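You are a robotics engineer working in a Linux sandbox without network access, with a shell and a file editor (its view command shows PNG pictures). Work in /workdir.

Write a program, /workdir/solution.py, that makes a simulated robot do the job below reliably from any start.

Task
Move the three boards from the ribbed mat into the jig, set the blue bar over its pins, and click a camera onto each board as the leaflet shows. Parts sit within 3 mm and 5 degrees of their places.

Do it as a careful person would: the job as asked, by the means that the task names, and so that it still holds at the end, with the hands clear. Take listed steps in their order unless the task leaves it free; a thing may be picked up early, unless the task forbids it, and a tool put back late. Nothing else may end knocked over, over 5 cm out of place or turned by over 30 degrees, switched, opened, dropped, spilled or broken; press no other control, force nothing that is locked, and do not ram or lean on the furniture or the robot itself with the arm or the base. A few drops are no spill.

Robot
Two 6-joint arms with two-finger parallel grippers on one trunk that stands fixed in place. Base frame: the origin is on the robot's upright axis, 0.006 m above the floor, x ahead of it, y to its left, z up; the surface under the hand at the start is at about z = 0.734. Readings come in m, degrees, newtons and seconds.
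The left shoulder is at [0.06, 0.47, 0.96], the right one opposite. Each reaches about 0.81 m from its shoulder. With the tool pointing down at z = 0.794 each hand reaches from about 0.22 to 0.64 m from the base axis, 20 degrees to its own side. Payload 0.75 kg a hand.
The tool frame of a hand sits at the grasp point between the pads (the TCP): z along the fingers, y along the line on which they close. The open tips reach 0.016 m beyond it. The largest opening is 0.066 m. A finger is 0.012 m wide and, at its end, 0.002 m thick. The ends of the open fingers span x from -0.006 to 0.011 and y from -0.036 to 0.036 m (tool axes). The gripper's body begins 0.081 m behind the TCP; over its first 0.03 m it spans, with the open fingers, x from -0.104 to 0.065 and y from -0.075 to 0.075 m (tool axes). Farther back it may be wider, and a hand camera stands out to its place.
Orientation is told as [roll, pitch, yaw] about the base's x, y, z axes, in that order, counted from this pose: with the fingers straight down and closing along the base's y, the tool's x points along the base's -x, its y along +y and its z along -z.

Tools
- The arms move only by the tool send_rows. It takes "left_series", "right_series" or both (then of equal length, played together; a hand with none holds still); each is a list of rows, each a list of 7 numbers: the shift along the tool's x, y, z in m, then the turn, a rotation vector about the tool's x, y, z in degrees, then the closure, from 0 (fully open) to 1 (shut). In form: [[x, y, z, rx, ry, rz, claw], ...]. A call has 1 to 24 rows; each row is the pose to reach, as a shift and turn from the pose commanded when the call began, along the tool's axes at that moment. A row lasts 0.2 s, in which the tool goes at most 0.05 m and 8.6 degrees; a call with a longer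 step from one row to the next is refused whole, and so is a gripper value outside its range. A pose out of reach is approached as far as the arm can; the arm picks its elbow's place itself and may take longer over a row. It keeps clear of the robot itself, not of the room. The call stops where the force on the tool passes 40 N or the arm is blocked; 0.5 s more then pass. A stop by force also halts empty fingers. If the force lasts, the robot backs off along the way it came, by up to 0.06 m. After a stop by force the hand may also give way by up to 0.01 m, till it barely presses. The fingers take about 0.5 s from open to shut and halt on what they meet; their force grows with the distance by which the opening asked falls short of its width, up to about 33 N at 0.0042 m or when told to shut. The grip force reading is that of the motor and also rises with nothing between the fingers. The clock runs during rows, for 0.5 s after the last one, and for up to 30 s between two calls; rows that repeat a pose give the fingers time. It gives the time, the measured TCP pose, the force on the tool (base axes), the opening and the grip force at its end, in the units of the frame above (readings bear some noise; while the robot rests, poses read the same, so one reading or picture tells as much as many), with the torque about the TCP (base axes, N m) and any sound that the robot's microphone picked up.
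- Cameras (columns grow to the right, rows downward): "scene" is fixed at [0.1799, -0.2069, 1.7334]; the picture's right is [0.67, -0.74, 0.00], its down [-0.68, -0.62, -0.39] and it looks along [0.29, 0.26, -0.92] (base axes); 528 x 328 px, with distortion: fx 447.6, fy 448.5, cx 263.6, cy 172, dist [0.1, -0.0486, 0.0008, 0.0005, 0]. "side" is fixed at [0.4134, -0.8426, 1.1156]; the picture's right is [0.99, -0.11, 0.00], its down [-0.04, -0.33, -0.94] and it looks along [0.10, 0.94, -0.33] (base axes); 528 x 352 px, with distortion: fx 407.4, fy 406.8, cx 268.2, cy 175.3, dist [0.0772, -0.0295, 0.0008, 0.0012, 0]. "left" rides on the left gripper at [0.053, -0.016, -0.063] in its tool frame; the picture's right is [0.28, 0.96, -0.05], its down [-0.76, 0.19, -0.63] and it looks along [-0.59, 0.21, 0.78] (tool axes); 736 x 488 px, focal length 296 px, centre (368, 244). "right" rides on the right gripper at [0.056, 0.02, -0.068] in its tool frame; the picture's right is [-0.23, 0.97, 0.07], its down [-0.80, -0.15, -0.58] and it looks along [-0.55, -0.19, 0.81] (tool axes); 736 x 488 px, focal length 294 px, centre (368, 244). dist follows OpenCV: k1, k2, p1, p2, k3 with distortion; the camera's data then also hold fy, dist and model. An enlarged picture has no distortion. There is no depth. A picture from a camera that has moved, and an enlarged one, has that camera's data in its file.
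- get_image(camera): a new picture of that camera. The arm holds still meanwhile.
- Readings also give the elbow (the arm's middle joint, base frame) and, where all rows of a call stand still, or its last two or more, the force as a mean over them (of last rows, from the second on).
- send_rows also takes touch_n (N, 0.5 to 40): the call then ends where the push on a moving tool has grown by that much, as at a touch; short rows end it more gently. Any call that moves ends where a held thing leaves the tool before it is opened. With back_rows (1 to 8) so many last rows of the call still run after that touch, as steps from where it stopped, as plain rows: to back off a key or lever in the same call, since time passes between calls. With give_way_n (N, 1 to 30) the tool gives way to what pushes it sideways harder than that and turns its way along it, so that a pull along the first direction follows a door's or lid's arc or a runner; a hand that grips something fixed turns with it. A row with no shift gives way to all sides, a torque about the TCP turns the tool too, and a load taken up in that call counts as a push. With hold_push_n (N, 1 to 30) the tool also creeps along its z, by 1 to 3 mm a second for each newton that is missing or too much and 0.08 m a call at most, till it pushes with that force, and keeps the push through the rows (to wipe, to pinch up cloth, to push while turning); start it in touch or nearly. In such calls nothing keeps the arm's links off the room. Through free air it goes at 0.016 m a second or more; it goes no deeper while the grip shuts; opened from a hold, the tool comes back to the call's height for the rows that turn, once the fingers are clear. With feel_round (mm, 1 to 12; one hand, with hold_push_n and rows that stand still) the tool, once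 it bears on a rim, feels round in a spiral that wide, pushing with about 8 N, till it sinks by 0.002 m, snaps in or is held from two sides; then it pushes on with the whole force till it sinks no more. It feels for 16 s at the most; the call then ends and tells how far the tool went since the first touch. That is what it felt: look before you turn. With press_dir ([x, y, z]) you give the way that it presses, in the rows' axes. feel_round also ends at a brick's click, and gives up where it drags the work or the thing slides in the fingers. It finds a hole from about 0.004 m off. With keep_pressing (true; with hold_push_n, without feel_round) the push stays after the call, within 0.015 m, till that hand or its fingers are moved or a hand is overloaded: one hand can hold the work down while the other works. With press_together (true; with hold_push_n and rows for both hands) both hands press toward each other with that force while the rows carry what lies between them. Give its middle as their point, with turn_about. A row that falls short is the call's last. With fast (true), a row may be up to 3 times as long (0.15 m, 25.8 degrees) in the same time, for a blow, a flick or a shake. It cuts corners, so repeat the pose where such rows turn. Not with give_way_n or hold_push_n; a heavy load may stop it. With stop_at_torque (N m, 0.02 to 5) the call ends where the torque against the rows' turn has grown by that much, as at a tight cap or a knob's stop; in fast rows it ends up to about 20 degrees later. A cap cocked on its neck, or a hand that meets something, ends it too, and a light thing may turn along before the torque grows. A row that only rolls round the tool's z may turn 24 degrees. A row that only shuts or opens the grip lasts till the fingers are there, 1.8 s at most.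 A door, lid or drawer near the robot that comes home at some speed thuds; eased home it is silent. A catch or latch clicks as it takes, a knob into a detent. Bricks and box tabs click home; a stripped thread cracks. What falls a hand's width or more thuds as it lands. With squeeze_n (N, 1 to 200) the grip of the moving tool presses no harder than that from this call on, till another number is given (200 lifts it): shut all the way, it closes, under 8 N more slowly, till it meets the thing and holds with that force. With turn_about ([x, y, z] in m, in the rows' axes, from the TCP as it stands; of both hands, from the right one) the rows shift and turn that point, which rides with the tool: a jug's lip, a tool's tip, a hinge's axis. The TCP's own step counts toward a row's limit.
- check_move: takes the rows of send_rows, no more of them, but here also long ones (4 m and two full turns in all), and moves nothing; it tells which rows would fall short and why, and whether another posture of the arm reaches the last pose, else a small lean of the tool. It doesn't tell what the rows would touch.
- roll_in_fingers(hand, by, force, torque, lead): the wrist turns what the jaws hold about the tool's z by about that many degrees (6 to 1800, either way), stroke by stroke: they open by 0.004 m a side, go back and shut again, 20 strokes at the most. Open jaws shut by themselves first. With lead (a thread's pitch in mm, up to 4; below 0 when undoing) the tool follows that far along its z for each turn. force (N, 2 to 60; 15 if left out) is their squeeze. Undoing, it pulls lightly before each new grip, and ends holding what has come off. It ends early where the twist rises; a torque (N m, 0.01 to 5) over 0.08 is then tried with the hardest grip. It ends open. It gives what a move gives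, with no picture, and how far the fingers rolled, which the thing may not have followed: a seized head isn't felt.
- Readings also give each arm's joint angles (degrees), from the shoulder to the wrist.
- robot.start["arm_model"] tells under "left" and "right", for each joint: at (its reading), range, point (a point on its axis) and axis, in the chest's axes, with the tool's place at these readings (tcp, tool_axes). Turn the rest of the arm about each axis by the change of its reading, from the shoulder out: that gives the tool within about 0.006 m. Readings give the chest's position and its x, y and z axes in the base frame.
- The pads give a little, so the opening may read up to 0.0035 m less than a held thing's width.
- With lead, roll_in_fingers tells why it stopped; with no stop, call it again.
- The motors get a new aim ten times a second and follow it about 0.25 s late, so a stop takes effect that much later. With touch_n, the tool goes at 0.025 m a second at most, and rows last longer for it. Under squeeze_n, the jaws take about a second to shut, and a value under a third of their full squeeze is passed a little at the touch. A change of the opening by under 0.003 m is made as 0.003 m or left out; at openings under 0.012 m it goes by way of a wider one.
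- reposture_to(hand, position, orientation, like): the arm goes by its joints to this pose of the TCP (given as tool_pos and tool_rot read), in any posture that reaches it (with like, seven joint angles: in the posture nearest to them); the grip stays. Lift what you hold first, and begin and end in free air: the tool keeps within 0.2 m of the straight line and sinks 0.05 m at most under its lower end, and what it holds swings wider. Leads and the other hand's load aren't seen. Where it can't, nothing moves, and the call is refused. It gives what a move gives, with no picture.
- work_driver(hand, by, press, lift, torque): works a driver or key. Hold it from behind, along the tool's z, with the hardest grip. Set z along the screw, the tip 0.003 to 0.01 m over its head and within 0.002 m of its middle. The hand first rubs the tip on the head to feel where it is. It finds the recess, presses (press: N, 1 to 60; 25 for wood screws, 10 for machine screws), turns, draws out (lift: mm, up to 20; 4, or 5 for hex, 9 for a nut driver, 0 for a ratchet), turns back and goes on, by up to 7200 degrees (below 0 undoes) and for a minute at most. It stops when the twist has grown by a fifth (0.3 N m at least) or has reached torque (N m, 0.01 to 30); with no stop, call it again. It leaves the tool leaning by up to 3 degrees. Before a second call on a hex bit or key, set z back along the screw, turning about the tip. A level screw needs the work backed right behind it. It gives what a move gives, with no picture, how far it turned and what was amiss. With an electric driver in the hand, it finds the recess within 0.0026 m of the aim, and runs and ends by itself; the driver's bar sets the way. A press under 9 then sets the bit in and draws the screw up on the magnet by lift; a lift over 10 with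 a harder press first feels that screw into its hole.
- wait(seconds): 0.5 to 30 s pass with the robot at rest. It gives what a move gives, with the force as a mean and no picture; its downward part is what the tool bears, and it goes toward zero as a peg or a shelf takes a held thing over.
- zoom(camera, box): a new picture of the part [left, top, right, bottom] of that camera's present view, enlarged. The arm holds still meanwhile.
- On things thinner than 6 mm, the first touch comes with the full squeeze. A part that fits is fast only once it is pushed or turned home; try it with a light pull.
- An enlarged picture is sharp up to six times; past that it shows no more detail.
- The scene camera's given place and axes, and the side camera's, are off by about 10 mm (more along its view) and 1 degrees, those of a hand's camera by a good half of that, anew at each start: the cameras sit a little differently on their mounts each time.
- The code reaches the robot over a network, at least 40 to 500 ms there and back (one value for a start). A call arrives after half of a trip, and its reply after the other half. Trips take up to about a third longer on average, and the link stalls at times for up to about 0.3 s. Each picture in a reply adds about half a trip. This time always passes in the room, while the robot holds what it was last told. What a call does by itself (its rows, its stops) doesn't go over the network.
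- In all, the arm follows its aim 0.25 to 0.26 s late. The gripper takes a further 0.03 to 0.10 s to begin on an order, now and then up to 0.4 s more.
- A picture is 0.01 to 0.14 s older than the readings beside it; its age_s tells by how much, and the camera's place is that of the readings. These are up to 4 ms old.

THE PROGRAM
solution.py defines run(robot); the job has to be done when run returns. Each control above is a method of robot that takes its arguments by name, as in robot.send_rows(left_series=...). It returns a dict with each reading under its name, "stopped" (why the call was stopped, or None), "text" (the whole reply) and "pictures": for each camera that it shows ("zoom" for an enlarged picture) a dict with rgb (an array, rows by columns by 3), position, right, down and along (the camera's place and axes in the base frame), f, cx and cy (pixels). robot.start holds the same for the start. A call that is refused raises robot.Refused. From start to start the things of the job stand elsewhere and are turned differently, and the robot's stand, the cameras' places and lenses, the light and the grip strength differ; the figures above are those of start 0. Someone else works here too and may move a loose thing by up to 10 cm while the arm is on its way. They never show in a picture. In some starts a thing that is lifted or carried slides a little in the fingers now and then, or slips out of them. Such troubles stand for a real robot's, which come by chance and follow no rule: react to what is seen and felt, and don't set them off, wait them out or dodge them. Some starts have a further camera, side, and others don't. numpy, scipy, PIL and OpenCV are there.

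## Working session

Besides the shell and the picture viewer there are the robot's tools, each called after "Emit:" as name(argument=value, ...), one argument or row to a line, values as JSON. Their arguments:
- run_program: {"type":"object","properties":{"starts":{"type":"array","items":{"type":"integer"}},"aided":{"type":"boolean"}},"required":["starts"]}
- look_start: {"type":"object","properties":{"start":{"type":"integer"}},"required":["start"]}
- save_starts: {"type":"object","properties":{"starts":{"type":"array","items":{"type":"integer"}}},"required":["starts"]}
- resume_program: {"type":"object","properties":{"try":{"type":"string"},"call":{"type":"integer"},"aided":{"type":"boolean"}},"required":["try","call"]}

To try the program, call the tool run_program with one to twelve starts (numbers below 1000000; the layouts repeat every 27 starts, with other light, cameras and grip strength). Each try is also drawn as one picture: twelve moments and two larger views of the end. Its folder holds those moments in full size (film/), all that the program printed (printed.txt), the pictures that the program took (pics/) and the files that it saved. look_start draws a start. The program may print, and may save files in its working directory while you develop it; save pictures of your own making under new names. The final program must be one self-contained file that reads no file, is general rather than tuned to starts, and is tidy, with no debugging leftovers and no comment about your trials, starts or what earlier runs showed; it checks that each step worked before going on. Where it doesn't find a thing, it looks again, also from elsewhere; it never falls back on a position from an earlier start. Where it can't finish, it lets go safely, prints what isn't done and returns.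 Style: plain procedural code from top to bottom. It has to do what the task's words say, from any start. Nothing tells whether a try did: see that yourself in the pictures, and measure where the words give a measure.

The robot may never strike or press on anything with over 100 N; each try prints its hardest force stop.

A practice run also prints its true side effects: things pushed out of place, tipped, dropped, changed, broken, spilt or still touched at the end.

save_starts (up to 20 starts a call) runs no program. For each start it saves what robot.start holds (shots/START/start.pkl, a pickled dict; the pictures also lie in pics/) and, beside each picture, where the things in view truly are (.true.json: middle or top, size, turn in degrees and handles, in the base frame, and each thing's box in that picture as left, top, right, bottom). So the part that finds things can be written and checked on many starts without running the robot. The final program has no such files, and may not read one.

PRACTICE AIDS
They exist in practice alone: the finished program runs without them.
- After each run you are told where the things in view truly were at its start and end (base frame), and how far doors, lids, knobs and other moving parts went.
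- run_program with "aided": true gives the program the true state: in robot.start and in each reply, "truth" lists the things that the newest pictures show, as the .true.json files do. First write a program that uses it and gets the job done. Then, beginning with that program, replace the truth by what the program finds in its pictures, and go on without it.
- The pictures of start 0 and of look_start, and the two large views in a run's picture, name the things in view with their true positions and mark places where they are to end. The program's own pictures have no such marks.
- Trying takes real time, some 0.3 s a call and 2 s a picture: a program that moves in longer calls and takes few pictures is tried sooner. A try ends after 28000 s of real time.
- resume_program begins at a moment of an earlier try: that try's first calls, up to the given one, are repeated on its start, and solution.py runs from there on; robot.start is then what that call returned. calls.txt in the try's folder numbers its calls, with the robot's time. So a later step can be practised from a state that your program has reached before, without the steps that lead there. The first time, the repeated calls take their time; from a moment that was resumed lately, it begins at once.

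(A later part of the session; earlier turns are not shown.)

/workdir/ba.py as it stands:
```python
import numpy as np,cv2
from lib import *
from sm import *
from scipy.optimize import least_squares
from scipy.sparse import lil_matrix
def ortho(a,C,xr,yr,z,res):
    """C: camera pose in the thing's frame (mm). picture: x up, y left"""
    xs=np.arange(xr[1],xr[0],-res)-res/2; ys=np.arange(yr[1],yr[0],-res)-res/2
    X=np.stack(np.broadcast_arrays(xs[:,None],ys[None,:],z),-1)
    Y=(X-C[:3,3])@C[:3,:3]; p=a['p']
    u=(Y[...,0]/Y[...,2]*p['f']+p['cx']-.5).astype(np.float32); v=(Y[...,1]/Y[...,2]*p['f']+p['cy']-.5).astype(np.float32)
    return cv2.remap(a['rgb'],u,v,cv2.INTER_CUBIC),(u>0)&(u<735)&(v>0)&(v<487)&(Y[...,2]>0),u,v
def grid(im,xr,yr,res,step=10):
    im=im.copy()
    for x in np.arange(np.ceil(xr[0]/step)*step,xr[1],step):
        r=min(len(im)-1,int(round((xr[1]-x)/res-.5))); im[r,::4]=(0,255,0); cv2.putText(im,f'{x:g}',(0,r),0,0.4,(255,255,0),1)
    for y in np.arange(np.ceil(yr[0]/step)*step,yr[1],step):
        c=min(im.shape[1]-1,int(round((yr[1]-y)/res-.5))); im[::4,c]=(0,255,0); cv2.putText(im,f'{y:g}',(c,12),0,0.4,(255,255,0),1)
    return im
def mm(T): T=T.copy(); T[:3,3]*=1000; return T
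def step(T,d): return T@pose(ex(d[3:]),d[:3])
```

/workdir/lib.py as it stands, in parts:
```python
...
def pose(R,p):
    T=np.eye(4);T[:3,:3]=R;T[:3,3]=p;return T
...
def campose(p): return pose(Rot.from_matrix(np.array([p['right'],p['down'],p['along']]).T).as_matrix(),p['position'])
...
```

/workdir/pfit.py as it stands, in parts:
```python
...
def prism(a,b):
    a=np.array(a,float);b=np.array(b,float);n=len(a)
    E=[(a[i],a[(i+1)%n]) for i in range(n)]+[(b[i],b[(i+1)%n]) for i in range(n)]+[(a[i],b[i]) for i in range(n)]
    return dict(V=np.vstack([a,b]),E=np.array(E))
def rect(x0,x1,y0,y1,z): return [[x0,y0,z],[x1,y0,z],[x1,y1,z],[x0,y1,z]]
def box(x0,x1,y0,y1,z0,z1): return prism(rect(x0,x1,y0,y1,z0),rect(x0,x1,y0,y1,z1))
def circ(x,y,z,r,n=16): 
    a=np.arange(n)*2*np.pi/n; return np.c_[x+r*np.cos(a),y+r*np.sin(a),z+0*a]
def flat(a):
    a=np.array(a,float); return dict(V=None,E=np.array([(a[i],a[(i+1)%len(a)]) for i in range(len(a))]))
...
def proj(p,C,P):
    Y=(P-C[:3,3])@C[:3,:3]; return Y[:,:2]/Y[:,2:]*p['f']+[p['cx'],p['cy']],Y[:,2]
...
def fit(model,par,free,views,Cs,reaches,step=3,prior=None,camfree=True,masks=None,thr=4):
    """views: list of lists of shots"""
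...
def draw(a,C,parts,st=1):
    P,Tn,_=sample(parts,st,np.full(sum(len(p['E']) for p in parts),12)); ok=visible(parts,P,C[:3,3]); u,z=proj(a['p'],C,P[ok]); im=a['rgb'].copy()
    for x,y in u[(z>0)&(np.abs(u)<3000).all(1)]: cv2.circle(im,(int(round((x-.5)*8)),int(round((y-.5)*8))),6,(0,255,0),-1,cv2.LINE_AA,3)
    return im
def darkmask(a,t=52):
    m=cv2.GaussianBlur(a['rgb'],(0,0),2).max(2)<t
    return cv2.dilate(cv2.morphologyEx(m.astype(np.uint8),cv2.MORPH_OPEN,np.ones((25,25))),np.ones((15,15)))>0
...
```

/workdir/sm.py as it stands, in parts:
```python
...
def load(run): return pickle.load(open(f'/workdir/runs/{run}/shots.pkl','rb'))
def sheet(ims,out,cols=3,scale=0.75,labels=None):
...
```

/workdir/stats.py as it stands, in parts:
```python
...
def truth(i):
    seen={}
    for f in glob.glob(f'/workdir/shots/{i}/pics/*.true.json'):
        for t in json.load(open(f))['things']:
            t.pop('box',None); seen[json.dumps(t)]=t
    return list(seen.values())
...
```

View /workdir/v/a.png

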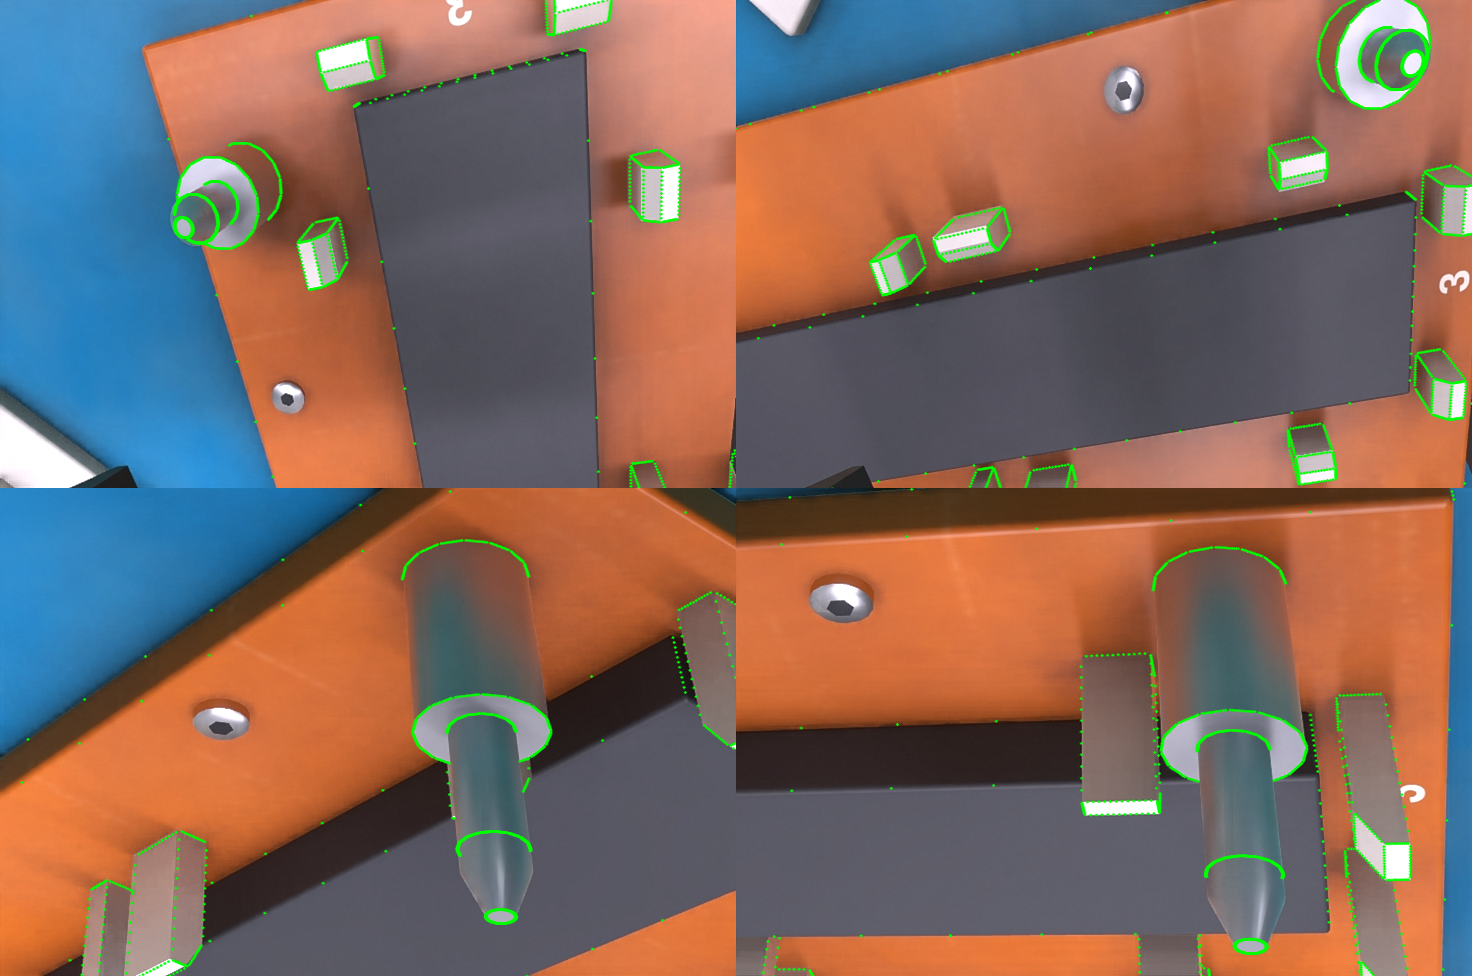

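```bash
cd /workdir
cat > t.py <<'E'
from stats import *
out=[]
for i in range(27):
    s=pickle.load(open(f'shots/{i}/start.pkl','rb')); T=truth(i)
    bar=[t for t in T if t['name']=='hold-down bar'][0]; z=bar['foot_top_z'][0]
    res=[]
    for cam in ('scene',):
        p=s['pictures'][cam]
        xs=np.arange(0.85,0.35,-0.002); ys=np.arange(0.3,-0.55,-0.002)
        X=np.stack(np.broadcast_arrays(xs[:,None],ys[None,:],z+0.01),-1).reshape(-1,3)
        uv=proj(p,X).reshape(len(xs),len(ys),2).astype(np.float32)
        im=cv2.remap(p['rgb'],uv[...,0],uv[...,1],cv2.INTER_LINEAR).astype(np.float32)
        o=np.clip((im[...,0]-im[...,1])/(im[...,0]+20)*6,0,1)
        best=(-1,)
        for a in np.arange(-20,20,0.5):
            g=np.mgrid[-85:86,-110:111]*-2.; c,sn=np.cos(np.radians(a)),np.sin(np.radians(a)); x=g[0]*c+g[1]*sn; y=-g[0]*sn+g[1]*c
            t=((abs(x)<108)&(abs(y)<159)&~((x>-89)&(x<100)&(abs((y+47)%94-47)<22)&(abs(y)<130))).astype(np.float32)
            r=cv2.matchTemplate(o,t,cv2.TM_CCOEFF_NORMED); k=np.unravel_index(r.argmax(),r.shape)
            if r.max()>best[0]: best=(r.max(),xs[k[0]+85],ys[k[1]+110],a)
    _,jx,jy,a=best; c,sn=np.cos(np.radians(a)),np.sin(np.radians(a)); R=np.array([[c,-sn,0],[sn,c,0],[0,0,1]])
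    def need(P,h,L=0.211,lim=0.6):
        S=np.array([0.06,0.47*h,0.96]); best=None
        for roll in range(0,46):
            for pitch in range(0,(46 if roll<45 else 61)):
                d=R@np.array([np.sin(np.radians(pitch))*np.cos(np.radians(roll)),-h*np.sin(np.radians(roll)),-np.cos(np.radians(pitch))*np.cos(np.radians(roll))])
                if np.linalg.norm(P-L*d-S)<lim: return f'{pitch:2d}/{roll:2d}'
        return ' --- '
    line=f'{i:2d} {jx:.3f} {jy:6.3f} {a:5.1f} | board'
    for sl in (1,0,-1):
        P=np.array([jx,jy,z+0.023])+R@[-0.047,0.094*sl,0]; line+='  '+need(P,1,0.207)+' '+need(P,-1,0.207)
    line+=' | cam'
    for sl in (1,0,-1):
        P=np.array([jx,jy,z+0.027])+R@[0.0155,0.094*sl-0.005,0]; line+='  '+need(P,1)+' '+need(P,-1)
    print(line); out.append((jx,jy,a,z))
pickle.dump(out,open('jigs.pkl','wb'))
E
python3 t.py
```

```text
 0 0.598 -0.078  13.5 | board  44/ 1 23/ 0  42/32  7/ 0   ---   0/ 0 | cam  45/ 9 42/ 0  57/45 24/ 0   ---  14/ 0
 1 0.600 -0.026   5.0 | board  14/ 0 45/ 9  45/ 7 23/ 0  51/45  4/ 0 | cam  34/ 0 45/31  45/22 41/ 0   ---  20/ 0
 2 0.550 -0.140  -7.5 | board  36/ 0 12/ 0  45/25  0/ 0   ---   0/ 0 | cam  45/12 28/ 0   ---   0/ 0   ---   0/ 0
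 3 0.596 -0.018   0.0 | board  11/ 0 44/18  44/ 0 28/ 0  44/34  3/ 0 | cam  30/ 0 46/45  45/16 44/ 2   ---  19/ 0
 4 0.560  0.018   5.0 | board   0/ 0 44/16  21/ 0 26/ 0  44/16  2/ 0 | cam   9/ 0 45/37  43/ 0 45/ 0  44/31 18/ 0
 5 0.550  0.008   5.0 | board   0/ 0 45/10  21/ 0 20/ 0  45/17  0/ 0 | cam   8/ 0 45/25  45/ 0 37/ 0  45/32 13/ 0
 6 0.610 -0.216   8.5 | board  51/45  0/ 0   ---   0/ 0   ---   0/ 0 | cam   ---  16/ 0   ---   6/ 0   ---   1/ 0
 7 0.564 -0.138  -3.5 | board  43/ 0 13/ 0  45/32  0/ 0   ---   0/ 0 | cam  45/15 30/ 0   ---   5/ 0   ---   0/ 0
 8 0.572 -0.170   5.0 | board  45/15  1/ 0   ---   0/ 0   ---   0/ 0 | cam  44/30 17/ 0   ---   2/ 0   ---   0/ 0
 9 0.540 -0.150 -10.5 | board  35/ 0  9/ 0  45/24  0/ 0   ---   0/ 0 | cam  45/13 24/ 0   ---   0/ 0   ---   0/ 0
10 0.560 -0.246 -12.5 | board  59/45  0/ 0   ---   0/ 0   ---   0/ 0 | cam   ---   7/ 0   ---   0/ 0   ---   0/ 0
11 0.534 -0.058  -5.0 | board   5/ 0 44/ 0  35/ 0  0/ 0  45/25  0/ 0 | cam  24/ 0 45/ 7  45/ 9 15/ 0   ---   0/ 0
12 0.546 -0.150  -7.5 | board  39/ 0  8/ 0  45/28  0/ 0   ---   0/ 0 | cam  45/14 23/ 0   ---   0/ 0   ---   0/ 0
13 0.582  0.012   2.0 | board   0/ 0 45/23  27/ 0 33/ 0  45/19  6/ 0 | cam  18/ 0 58/45  45/ 4 44/ 6  48/45 22/ 0
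14 0.548 -0.196  -4.5 | board  44/14  0/ 0   ---   0/ 0   ---   0/ 0 | cam  45/43 10/ 0   ---   0/ 0   ---   0/ 0
15 0.610  0.034   0.0 | board   3/ 0 58/45  27/ 0 45/ 7  44/16 19/ 0 | cam  22/ 0  ---   45/ 3 45/23  51/45 36/ 0
16 0.522 -0.086 -10.5 | board  10/ 0 33/ 0  39/ 0  0/ 0  45/28  0/ 0 | cam  29/ 0 42/ 3  44/14  3/ 0   ---   0/ 0
17 0.552 -0.074  -8.5 | board  14/ 0 43/ 3  45/ 0  1/ 0  45/36  0/ 0 | cam  34/ 0 43/10  45/19 16/ 0   ---   0/ 0
18 0.598 -0.176  -1.5 | board  44/20 11/ 0   ---   0/ 0   ---   0/ 0 | cam   ---  27/ 0   ---   8/ 0   ---   0/ 0
19 0.546 -0.062  -6.0 | board   9/ 0 45/ 2  40/ 0  2/ 0  45/30  0/ 0 | cam  28/ 0 44/10  44/14 17/ 0   ---   0/ 0
20 0.562 -0.016   9.0 | board   0/ 0 44/ 0  43/ 2 14/ 0  45/33  0/ 0 | cam  18/ 0 44/15  45/11 31/ 0   ---  13/ 0
21 0.546 -0.162  -3.5 | board  44/ 3  1/ 0  45/40  0/ 0   ---   0/ 0 | cam  44/19 17/ 0   ---   0/ 0   ---   0/ 0
22 0.538 -0.174 -13.0 | board  45/ 0  2/ 0  45/44  0/ 0   ---   0/ 0 | cam  45/27 17/ 0   ---   0/ 0   ---   0/ 0
23 0.522 -0.236 -14.0 | board  45/21  0/ 0   ---   0/ 0   ---   0/ 0 | cam   ---   0/ 0   ---   0/ 0   ---   0/ 0
24 0.588 -0.088   5.0 | board  33/ 0 27/ 0  44/25  4/ 0   ---   0/ 0 | cam  45/ 7 44/ 2  56/45 21/ 0   ---   7/ 0
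25 0.534 -0.196  -7.5 | board  45/ 9  0/ 0   ---   0/ 0   ---   0/ 0 | cam  45/34  7/ 0   ---   0/ 0   ---   0/ 0
26 0.594 -0.004   3.5 | board   6/ 0 44/18  42/ 0 29/ 0  44/31  6/ 0 | cam  25/ 0 52/45  45/12 45/ 3   ---  22/ 0
```

Emit:
save_starts(
  starts=[27,28,29,54,55,1000,1001],
)

```text
shots/27: start.pkl, pics/000_scene.true.json, pics/000_right.true.json, pics/000_left.true.json, pics/000_side.true.json
shots/28: start.pkl, pics/000_scene.true.json, pics/000_right.true.json, pics/000_left.true.json, pics/000_side.true.json
shots/29: start.pkl, pics/000_scene.true.json, pics/000_right.true.json, pics/000_left.true.json, pics/000_side.true.json
shots/54: start.pkl, pics/000_scene.true.json, pics/000_right.true.json, pics/000_left.true.json, pics/000_side.true.json
shots/55: start.pkl, pics/000_scene.true.json, pics/000_right.true.json, pics/000_left.true.json, pics/000_side.true.json
shots/1000: start.pkl, pics/000_scene.true.json, pics/000_right.true.json, pics/000_left.true.json, pics/000_side.true.json
shots/1001: start.pkl, pics/000_scene.true.json, pics/000_right.true.json, pics/000_left.true.json, pics/000_side.true.json
```

```bash
cd /workdir; python3 - <<'E'
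from stats import *
for i in (0,27,54,1,28,55,1000,2,29,1001):
    s=pickle.load(open(f'shots/{i}/start.pkl','rb')); T=truth(i)
    print(i,list(s['pictures']),s['pictures']['scene']['position'],sorted([(t['centre'],t['yaw']) for t in T if t['name'] in('terminal board','hold-down bar','module rest')]))
E
```

```text
0 ['scene', 'right', 'left', 'side'] [ 0.1799 -0.2069  1.7334] [([0.375, -0.146, 0.743], 93.0), ([0.418, 0.369, 0.754], 130.0), ([0.481, 0.261, 0.754], -63.0), ([0.5, 0.171, 0.754], -72.0), ([0.535, -0.344, 0.742], -70.0)]
27 ['scene', 'right', 'left', 'side'] [ 0.4448 -0.6395  1.5124] [([0.375, -0.146, 0.743], 93.0), ([0.418, 0.369, 0.754], 130.0), ([0.481, 0.261, 0.754], -63.0), ([0.5, 0.171, 0.754], -72.0), ([0.535, -0.344, 0.742], -70.0)]
54 ['scene', 'right', 'left', 'side'] [0.2447 0.1304 1.773 ] [([0.375, -0.146, 0.743], 93.0), ([0.418, 0.369, 0.754], 130.0), ([0.481, 0.261, 0.754], -63.0), ([0.5, 0.171, 0.754], -72.0)]
1 ['scene', 'right', 'left', 'side'] [ 0.3217 -0.0711  1.7859] [([0.378, -0.149, 0.757], -116.0), ([0.411, 0.338, 0.768], -77.0), ([0.417, 0.236, 0.768], 95.0), ([0.432, 0.141, 0.768], -83.0)]
28 ['scene', 'right', 'left', 'side'] [0.226  0.1098 1.8986] [([0.378, -0.149, 0.757], -116.0), ([0.411, 0.338, 0.768], -77.0), ([0.417, 0.236, 0.768], 95.0), ([0.432, 0.141, 0.768], -83.0)]
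55 ['scene', 'right', 'left', 'side'] [0.2128 0.234  1.7355] [([0.378, -0.149, 0.757], -116.0), ([0.411, 0.338, 0.768], -77.0), ([0.417, 0.236, 0.768], 95.0), ([0.432, 0.141, 0.768], -83.0), ([0.6, -0.292, 0.756], -57.0)]
1000 ['scene', 'right', 'left', 'side'] [ 0.3005 -0.1577  1.7692] [([0.378, -0.149, 0.757], -116.0), ([0.411, 0.338, 0.768], -77.0), ([0.417, 0.236, 0.768], 95.0), ([0.432, 0.141, 0.768], -83.0), ([0.6, -0.292, 0.756], -57.0)]
2 ['scene', 'right', 'left', 'side'] [ 0.294  -0.0501  1.7756] [([0.368, 0.008, 0.747], 93.0), ([0.399, -0.373, 0.746], -88.0), ([0.534, 0.057, 0.758], 75.0), ([0.557, 0.159, 0.758], 68.0), ([0.563, 0.262, 0.758], -89.0)]
29 ['scene', 'right', 'left', 'side'] [ 0.0044 -0.7371  1.202 ] [([0.368, 0.008, 0.747], 93.0), ([0.399, -0.373, 0.746], -88.0), ([0.534, 0.057, 0.758], 75.0), ([0.557, 0.159, 0.758], 68.0), ([0.563, 0.262, 0.758], -89.0)]
1001 ['scene', 'right', 'left', 'side'] [ 0.095  -0.2128  2.0768] [([0.368, 0.008, 0.747], 93.0), ([0.399, -0.373, 0.746], -88.0), ([0.534, 0.057, 0.758], 75.0), ([0.557, 0.159, 0.758], 68.0), ([0.563, 0.262, 0.758], -89.0)]
```

```bash
cd /workdir
cat > fit_board.py <<'E'
from pfit import *
A=load('007_start10'); B=load('008_start10')
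par=dict(gx=-22.5,gy=0.5,gr=1.75,ro=2.6,ri=1.3,dr=0.95,dz=0.3,
 r0x=57.1,r0y=-23.2,r1x=5.3,r1y=26.8,r2x=2.3,r2y=-26.6,r3x=-25.2,r3y=25.3,r4x=-25.6,r4y=-24.1,
 kx=-33.2,kp=7.65,k0=22,k1=7.7,k2=-7,k3=-21.3,
 s0=-18.2,s1=25.8,s2=-17.3,s3=23.8,lw=0.17,c0=28,c1=33.9,c2=-14,c3=-1.5,q0=41.8,q1=51.2,q2=-9.8,q3=-0.4,
 cx=46.7,cy=16.9,cr=12.3,cz=5.5,ci=10.2,
 j0=44,j1=51.8,j2=-20.5,j3=-12.2,jz=4.8,t0=-16,t1=23.5,t2=-15,t3=21.7,tz=2.4)
def frame(x0,x1,y0,y1,w): return [flat(rect(x0-w,x1+w,y0-w,y1+w,0)),flat(rect(x0+w,x1-w,y0+w,y1-w,0))]
def board(q):
    P=[flat(circ(q['gx'],q['gy']+5*(i-3.5),0,q['gr'])) for i in range(8)]
    for i in range(5): P+=[flat(circ(q[f'r{i}x'],q[f'r{i}y'],0,q[r])) for r in ('ro','ri')]
    P+=[flat(circ(q['kx']-i*q['kp'],q[f'k{j}'],q['dz'],q['dr'],8)) for i in range(4) for j in range(4)]
    P+=frame(q['s0'],q['s1'],q['s2'],q['s3'],q['lw'])+frame(q['c0'],q['c1'],q['c2'],q['c3'],q['lw'])+frame(q['q0'],q['q1'],q['q2'],q['q3'],q['lw'])
    P+=[prism(circ(q['cx'],q['cy'],0,q['cr']-.3,32),circ(q['cx'],q['cy'],q['cz']-.3,q['cr']-.3,32)),flat(circ(q['cx'],q['cy'],q['cz'],q['ci'],32))]; P[-2]['E']=P[-2]['E'][:0]
    P+=[box(q['j0'],q['j1'],q['j2'],q['j3'],0,q['jz']),box(q['t0'],q['t1'],q['t2'],q['t3'],0,q['tz'])]
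    return P
if __name__=='__main__':
  views=[A[5*v:5*v+5] for v in range(6)]; Cs=pickle.load(open('boardC2.pkl','rb'))
  for v in views:
    for a in v: a['mask']=darkmask(a,40)
  free=[k for k in par if k not in('gx','gy')]
  par,Cs=fit(board,par,free,[v[1:] for v in views],Cs,[1,.6,.6,.5,.4,.4,.3,.3,.25,.25],step=.7,thr=4)
  print({k:round(float(v),2) for k,v in par.items()})
  # sample
  sv=[B[3*v:3*v+3] for v in range(6)]
  S=pose(ex([0,0,np.radians(-10)]),[530,-626,751.]); Ss=[]
  sift=cv2.SIFT_create(contrastThreshold=0.02); xr,yr,res=(-65,65),(-35,35),0.12
  ref=None
  for i in range(20,25):
    im,ok,_,_=ortho(A[i],Cs[4],xr,yr,0,res)
    if ref is None: ref=im
    ref[ok]=im[ok]
  cv2.imwrite('board_ref.png',ref[...,::-1])
  k0,d0=sift.detectAndCompute(cv2.cvtColor(ref,cv2.COLOR_RGB2GRAY),None)
  for v in sv:
    C=inv(S)@mm(campose(v[0]['p'])); X=[];N=[]
    for a in v[1:]:
        xr2,yr2=(-65,85),(-60,60)
        im,ok,u,w=ortho(a,C,xr2,yr2,0,res); k,d=sift.detectAndCompute(cv2.cvtColor(im,cv2.COLOR_RGB2GRAY),ok.astype(np.uint8))
        for m in cv2.BFMatcher().knnMatch(d,d0,k=2):
            if m[0].distance<0.8*m[1].distance:
                x,y=k[m[0].queryIdx].pt; Y=(np.array([xr2[1]-(y+.5)*res,yr2[1]-(x+.5)*res,0])-C[:3,3])@C[:3,:3]; N.append(Y[:2]/Y[2])
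                x,y=k0[m[0].trainIdx].pt; X.append([xr[1]-(y+.5)*res,yr[1]-(x+.5)*res,0])
    ok,r,t,inl=cv2.solvePnPRansac(np.array(X),np.array(N),np.eye(3),None,reprojectionError=0.002,iterationsCount=3000,flags=cv2.SOLVEPNP_IPPE)
    r,t=cv2.solvePnPRefineLM(np.array(X)[inl[:,0]],np.array(N)[inl[:,0]],np.eye(3),None,r,t)
    print(len(X),len(inl)); Ss.append(inv(pose(ex(r.ravel()),t.ravel())))
  par,Call=fit(board,par,free,[v[1:] for v in views+sv],Cs+Ss,[.6,.4,.4,.3,.3,.25,.25],step=.7,thr=4)
  print({k:round(float(v),2) for k,v in par.items()})
  pickle.dump((par,Call),open('board1.pkl','wb'))
  sheet([draw(a,Call[v],board(par)) for v,a in [(4,A[24]),(2,A[14]),(6,B[2]),(10,B[14])]],'v/a.png',2,1)
E
python3 fit_board.py
```

```text
1 14216 0.96 | 0.6 13158 0.39 | 0.6 13230 0.28 | 0.5 12313 0.22 | 0.4 11906 0.21 | 0.4 11917 0.2 | 0.3 11764 0.2 | 0.3 11755 0.19 | 0.25 11691 0.19 | 0.25 11668 0.19 | 
{'gx': -22.5, 'gy': 0.5, 'gr': 1.69, 'ro': 2.65, 'ri': 1.44, 'dr': 1.01, 'dz': 0.67, 'r0x': 57.5, 'r0y': -23.12, 'r1x': 5.49, 'r1y': 27.0, 'r2x': 2.51, 'r2y': -26.51, 'r3x': -25.0, 'r3y': 25.5, 'r4x': -25.49, 'r4y': -24.0, 'kx': -33.1, 'kp': 7.6, 'k0': 22.0, 'k1': 7.79, 'k2': -6.81, 'k3': -21.01, 's0': -18.02, 's1': 26.02, 's2': -17.03, 's3': 24.02, 'lw': 0.24, 'c0': 28.38, 'c1': 34.19, 'c2': -13.84, 'c3': -1.19, 'q0': 42.18, 'q1': 51.51, 'q2': -9.64, 'q3': -0.4, 'cx': 46.77, 'cy': 16.96, 'cr': 12.3, 'cz': 5.9, 'ci': 10.44, 'j0': 44.44, 'j1': 52.04, 'j2': -20.06, 'j3': -11.87, 'jz': 4.89, 't0': -15.89, 't1': 23.61, 't2': -14.58, 't3': 21.72, 'tz': 2.73}
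1147 77
1023 119
813 15
897 19
611 8
1203 163
0.6 17395 0.32 | 0.4 15746 0.25 | 0.4 15761 0.25 | 0.3 15479 0.24 | 0.3 15498 0.23 | 0.25 15317 0.22 | 0.25 15351 0.22 | 
{'gx': -22.5, 'gy': 0.5, 'gr': 1.68, 'ro': 2.64, 'ri': 1.44, 'dr': 1.01, 'dz': 0.67, 'r0x': 57.5, 'r0y': -23.12, 'r1x': 5.49, 'r1y': 27.0, 'r2x': 2.51, 'r2y': -26.51, 'r3x': -25.0, 'r3y': 25.5, 'r4x': -25.49, 'r4y': -24.0, 'kx': -33.1, 'kp': 7.6, 'k0': 22.0, 'k1': 7.8, 'k2': -6.81, 'k3': -21.01, 's0': -18.02, 's1': 26.02, 's2': -17.03, 's3': 24.02, 'lw': 0.24, 'c0': 28.38, 'c1': 34.19, 'c2': -13.84, 'c3': -1.19, 'q0': 42.18, 'q1': 51.51, 'q2': -9.64, 'q3': -0.39, 'cx': 46.87, 'cy': 17.04, 'cr': 12.3, 'cz': 5.74, 'ci': 10.53, 'j0': 44.43, 'j1': 52.04, 'j2': -20.06, 'j3': -11.88, 'jz': 4.9, 't0': -15.9, 't1': 23.6, 't2': -14.58, 't3': 21.73, 'tz': 2.74}
```

View /workdir/v/a.png

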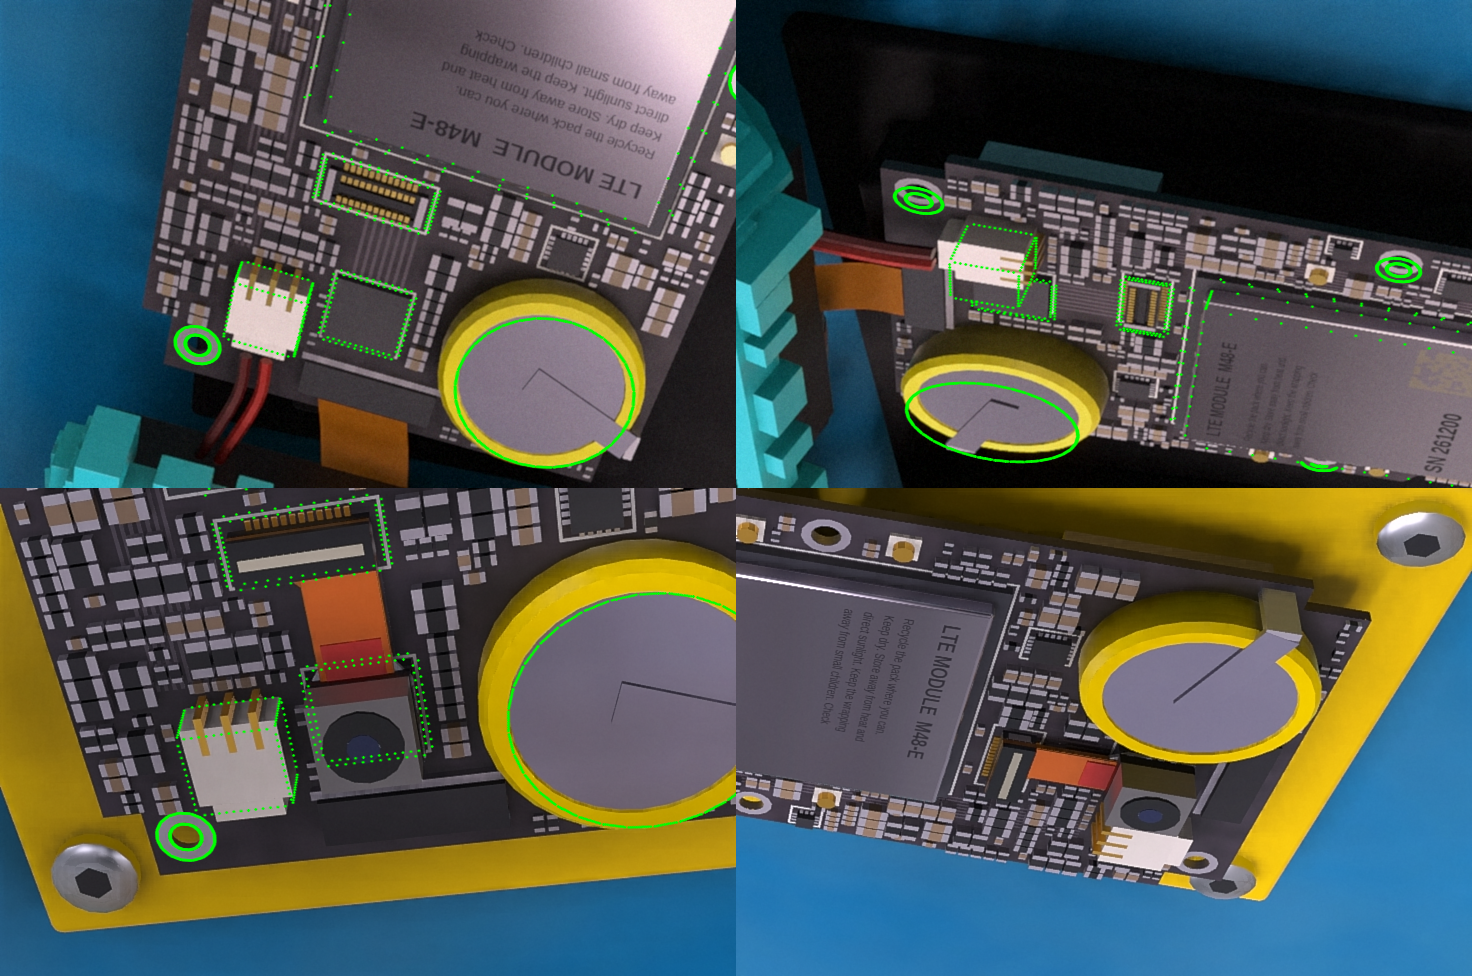

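```bash
cd /workdir; cat > t.py <<'E'
from fit_board import *
par,Call=pickle.load(open('board1.pkl','rb'))
views=[A[5*v:5*v+5] for v in range(6)]; sv=[B[3*v:3*v+3] for v in range(6)]
ref=cv2.imread('board_ref.png')[...,::-1].copy(); xr,yr,res=(-65,65),(-35,35),0.12
def hp(im):
    g=im.mean(2).astype(np.float32); g=np.log(g+20); return cv2.GaussianBlur(g,(0,0),1.2)-cv2.GaussianBlur(g,(0,0),8)
R=hp(ref)
def patches(shots,C,rad):
    X=[];N=[]
    for a in shots:
        im,ok,u,w=ortho(a,C,xr,yr,0,res); I=hp(im)
        for x in np.arange(-26,58,5.):
            for y in np.arange(-26,27,5.):
                if (-20<x<28 and -19<y<26) or np.hypot(x-47,y-17)<17 or (26<x and -23<y<3 and not(x<40 and y<-17)): continue
                r,c=int((xr[1]-x)/res),int((yr[1]-y)/res); h=25
                if min(r,c)<h+rad or c+h+rad>=I.shape[1] or not ok[r-h-rad:r+h+rad,c-h-rad:c+h+rad].all(): continue
                m=cv2.matchTemplate(I[r-h-rad:r+h+rad,c-h-rad:c+h+rad],R[r-h:r+h,c-h:c+h],cv2.TM_CCOEFF_NORMED); i,j=np.unravel_index(m.argmax(),m.shape)
                if m.max()<0.55 or min(i,j)==0 or max(i,j)==2*rad: continue
                di=.5*(m[i-1,j]-m[i+1,j])/(m[i-1,j]-2*m[i,j]+m[i+1,j]); dj=.5*(m[i,j-1]-m[i,j+1])/(m[i,j-1]-2*m[i,j]+m[i,j+1])
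                p=np.array([xr[1]-r*res,yr[1]-c*res,0]); X.append(p); Y=(p-[(i+di-rad)*res,(j+dj-rad)*res,0]-C[:3,3])@C[:3,:3]; N.append(Y[:2]/Y[2])
    X,N=np.array(X),np.array(N)
    def f(d):
        K=step(C,d*[1,1,1,.01,.01,.01]); Y=(X-K[:3,3])@K[:3,:3]; return np.r_[((Y[:,:2]/Y[:,2:]-N)*Y[:,2:]).ravel()/.1,d*.01]
    r=least_squares(f,np.zeros(6),loss='cauchy'); print(len(X),np.median(abs(r.fun)).round(2),end='; ')
    return step(C,r.x*[1,1,1,.01,.01,.01])
S0=mm(campose(B[15]['p']))@inv(Call[11]); print(S0)
for v,shots in enumerate(views+sv):
    C=Call[v]
    if v>=6:
        C=inv(S0)@mm(campose(shots[0]['p']))
        im,ok,_,_=ortho(shots[1],C,(-95,95),(-65,65),0,res*2); m=cv2.matchTemplate(hp(im)*ok,hp(cv2.resize(ref,None,fx=.5,fy=.5,interpolation=cv2.INTER_AREA))[:330],cv2.TM_CCORR)
        i,j=np.unravel_index(m.argmax(),m.shape); C=pose(np.eye(3),[(i*2*res-30),(j*2*res-30),0])@C
    for rad in (20,8,4): C=patches(shots[1:],C,rad)
    Call[v]=C; print()
free=[k for k in par if k not in('gx','gy')]
par,Call=fit(board,par,free,[v[1:] for v in views+sv],Call,[.5,.33,.3,.3,.25,.25],step=.7,thr=4)
print({k:round(float(v),2) for k,v in par.items()})
pickle.dump((par,Call),open('board2.pkl','wb'))
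sheet([draw(a,Call[v],board(par)) for v,a in [(8,B[8]),(2,A[14]),(6,B[2]),(10,B[14])]],'v/a.png',2,1)
E
python3 t.py
```

```text
[[ 9.88378471e-01  1.49909062e-01  2.52045931e-02  5.21479008e+02]
 [-1.50356988e-01  9.88486975e-01  1.69196937e-02 -6.24098562e+02]
 [-2.23779966e-02 -2.05127477e-02  9.99539120e-01  7.54725145e+02]
 [ 0.00000000e+00  0.00000000e+00  0.00000000e+00  1.00000000e+00]]
80 0.37; 84 0.37; 84 0.38; 
130 0.49; 134 0.48; 134 0.48; 
69 0.42; 52 0.26; 44 0.21; 
134 0.38; 141 0.37; 145 0.38; 
82 0.02; 85 0.02; 88 0.02; 
89 0.18; 92 0.18; 94 0.18; 
31 0.13; 34 0.14; 35 0.14; 
41 0.38; 44 0.36; 48 0.36; 
38 0.87; 40 0.83; 34 0.5; 
76 0.28; 76 0.28; 72 0.29; 
55 0.68; 59 0.7; 46 0.49; 
34 0.24; 36 0.28; 36 0.28; 
0.5 17563 0.5 | 0.33 16526 0.31 | 0.3 16698 0.28 | 0.3 16800 0.27 | 0.25 16636 0.25 | 0.25 16643 0.25 | 
{'gx': -22.5, 'gy': 0.5, 'gr': 1.68, 'ro': 2.63, 'ri': 1.44, 'dr': 1.01, 'dz': 0.78, 'r0x': 57.06, 'r0y': -23.05, 'r1x': 5.4, 'r1y': 26.93, 'r2x': 2.41, 'r2y': -26.48, 'r3x': -24.99, 'r3y': 25.51, 'r4x': -25.49, 'r4y': -23.99, 'kx': -33.1, 'kp': 7.59, 'k0': 21.98, 'k1': 7.78, 'k2': -6.82, 'k3': -21.01, 's0': -18.04, 's1': 25.85, 's2': -17.01, 's3': 23.98, 'lw': 0.24, 'c0': 28.18, 'c1': 33.98, 'c2': -13.79, 'c3': -1.21, 'q0': 41.93, 'q1': 51.2, 'q2': -9.61, 'q3': -0.44, 'cx': 46.42, 'cy': 16.94, 'cr': 12.3, 'cz': 5.91, 'ci': 10.56, 'j0': 44.04, 'j1': 51.47, 'j2': -20.02, 'j3': -11.86, 'jz': 4.97, 't0': -15.95, 't1': 23.38, 't2': -14.6, 't3': 21.64, 'tz': 2.82}
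```

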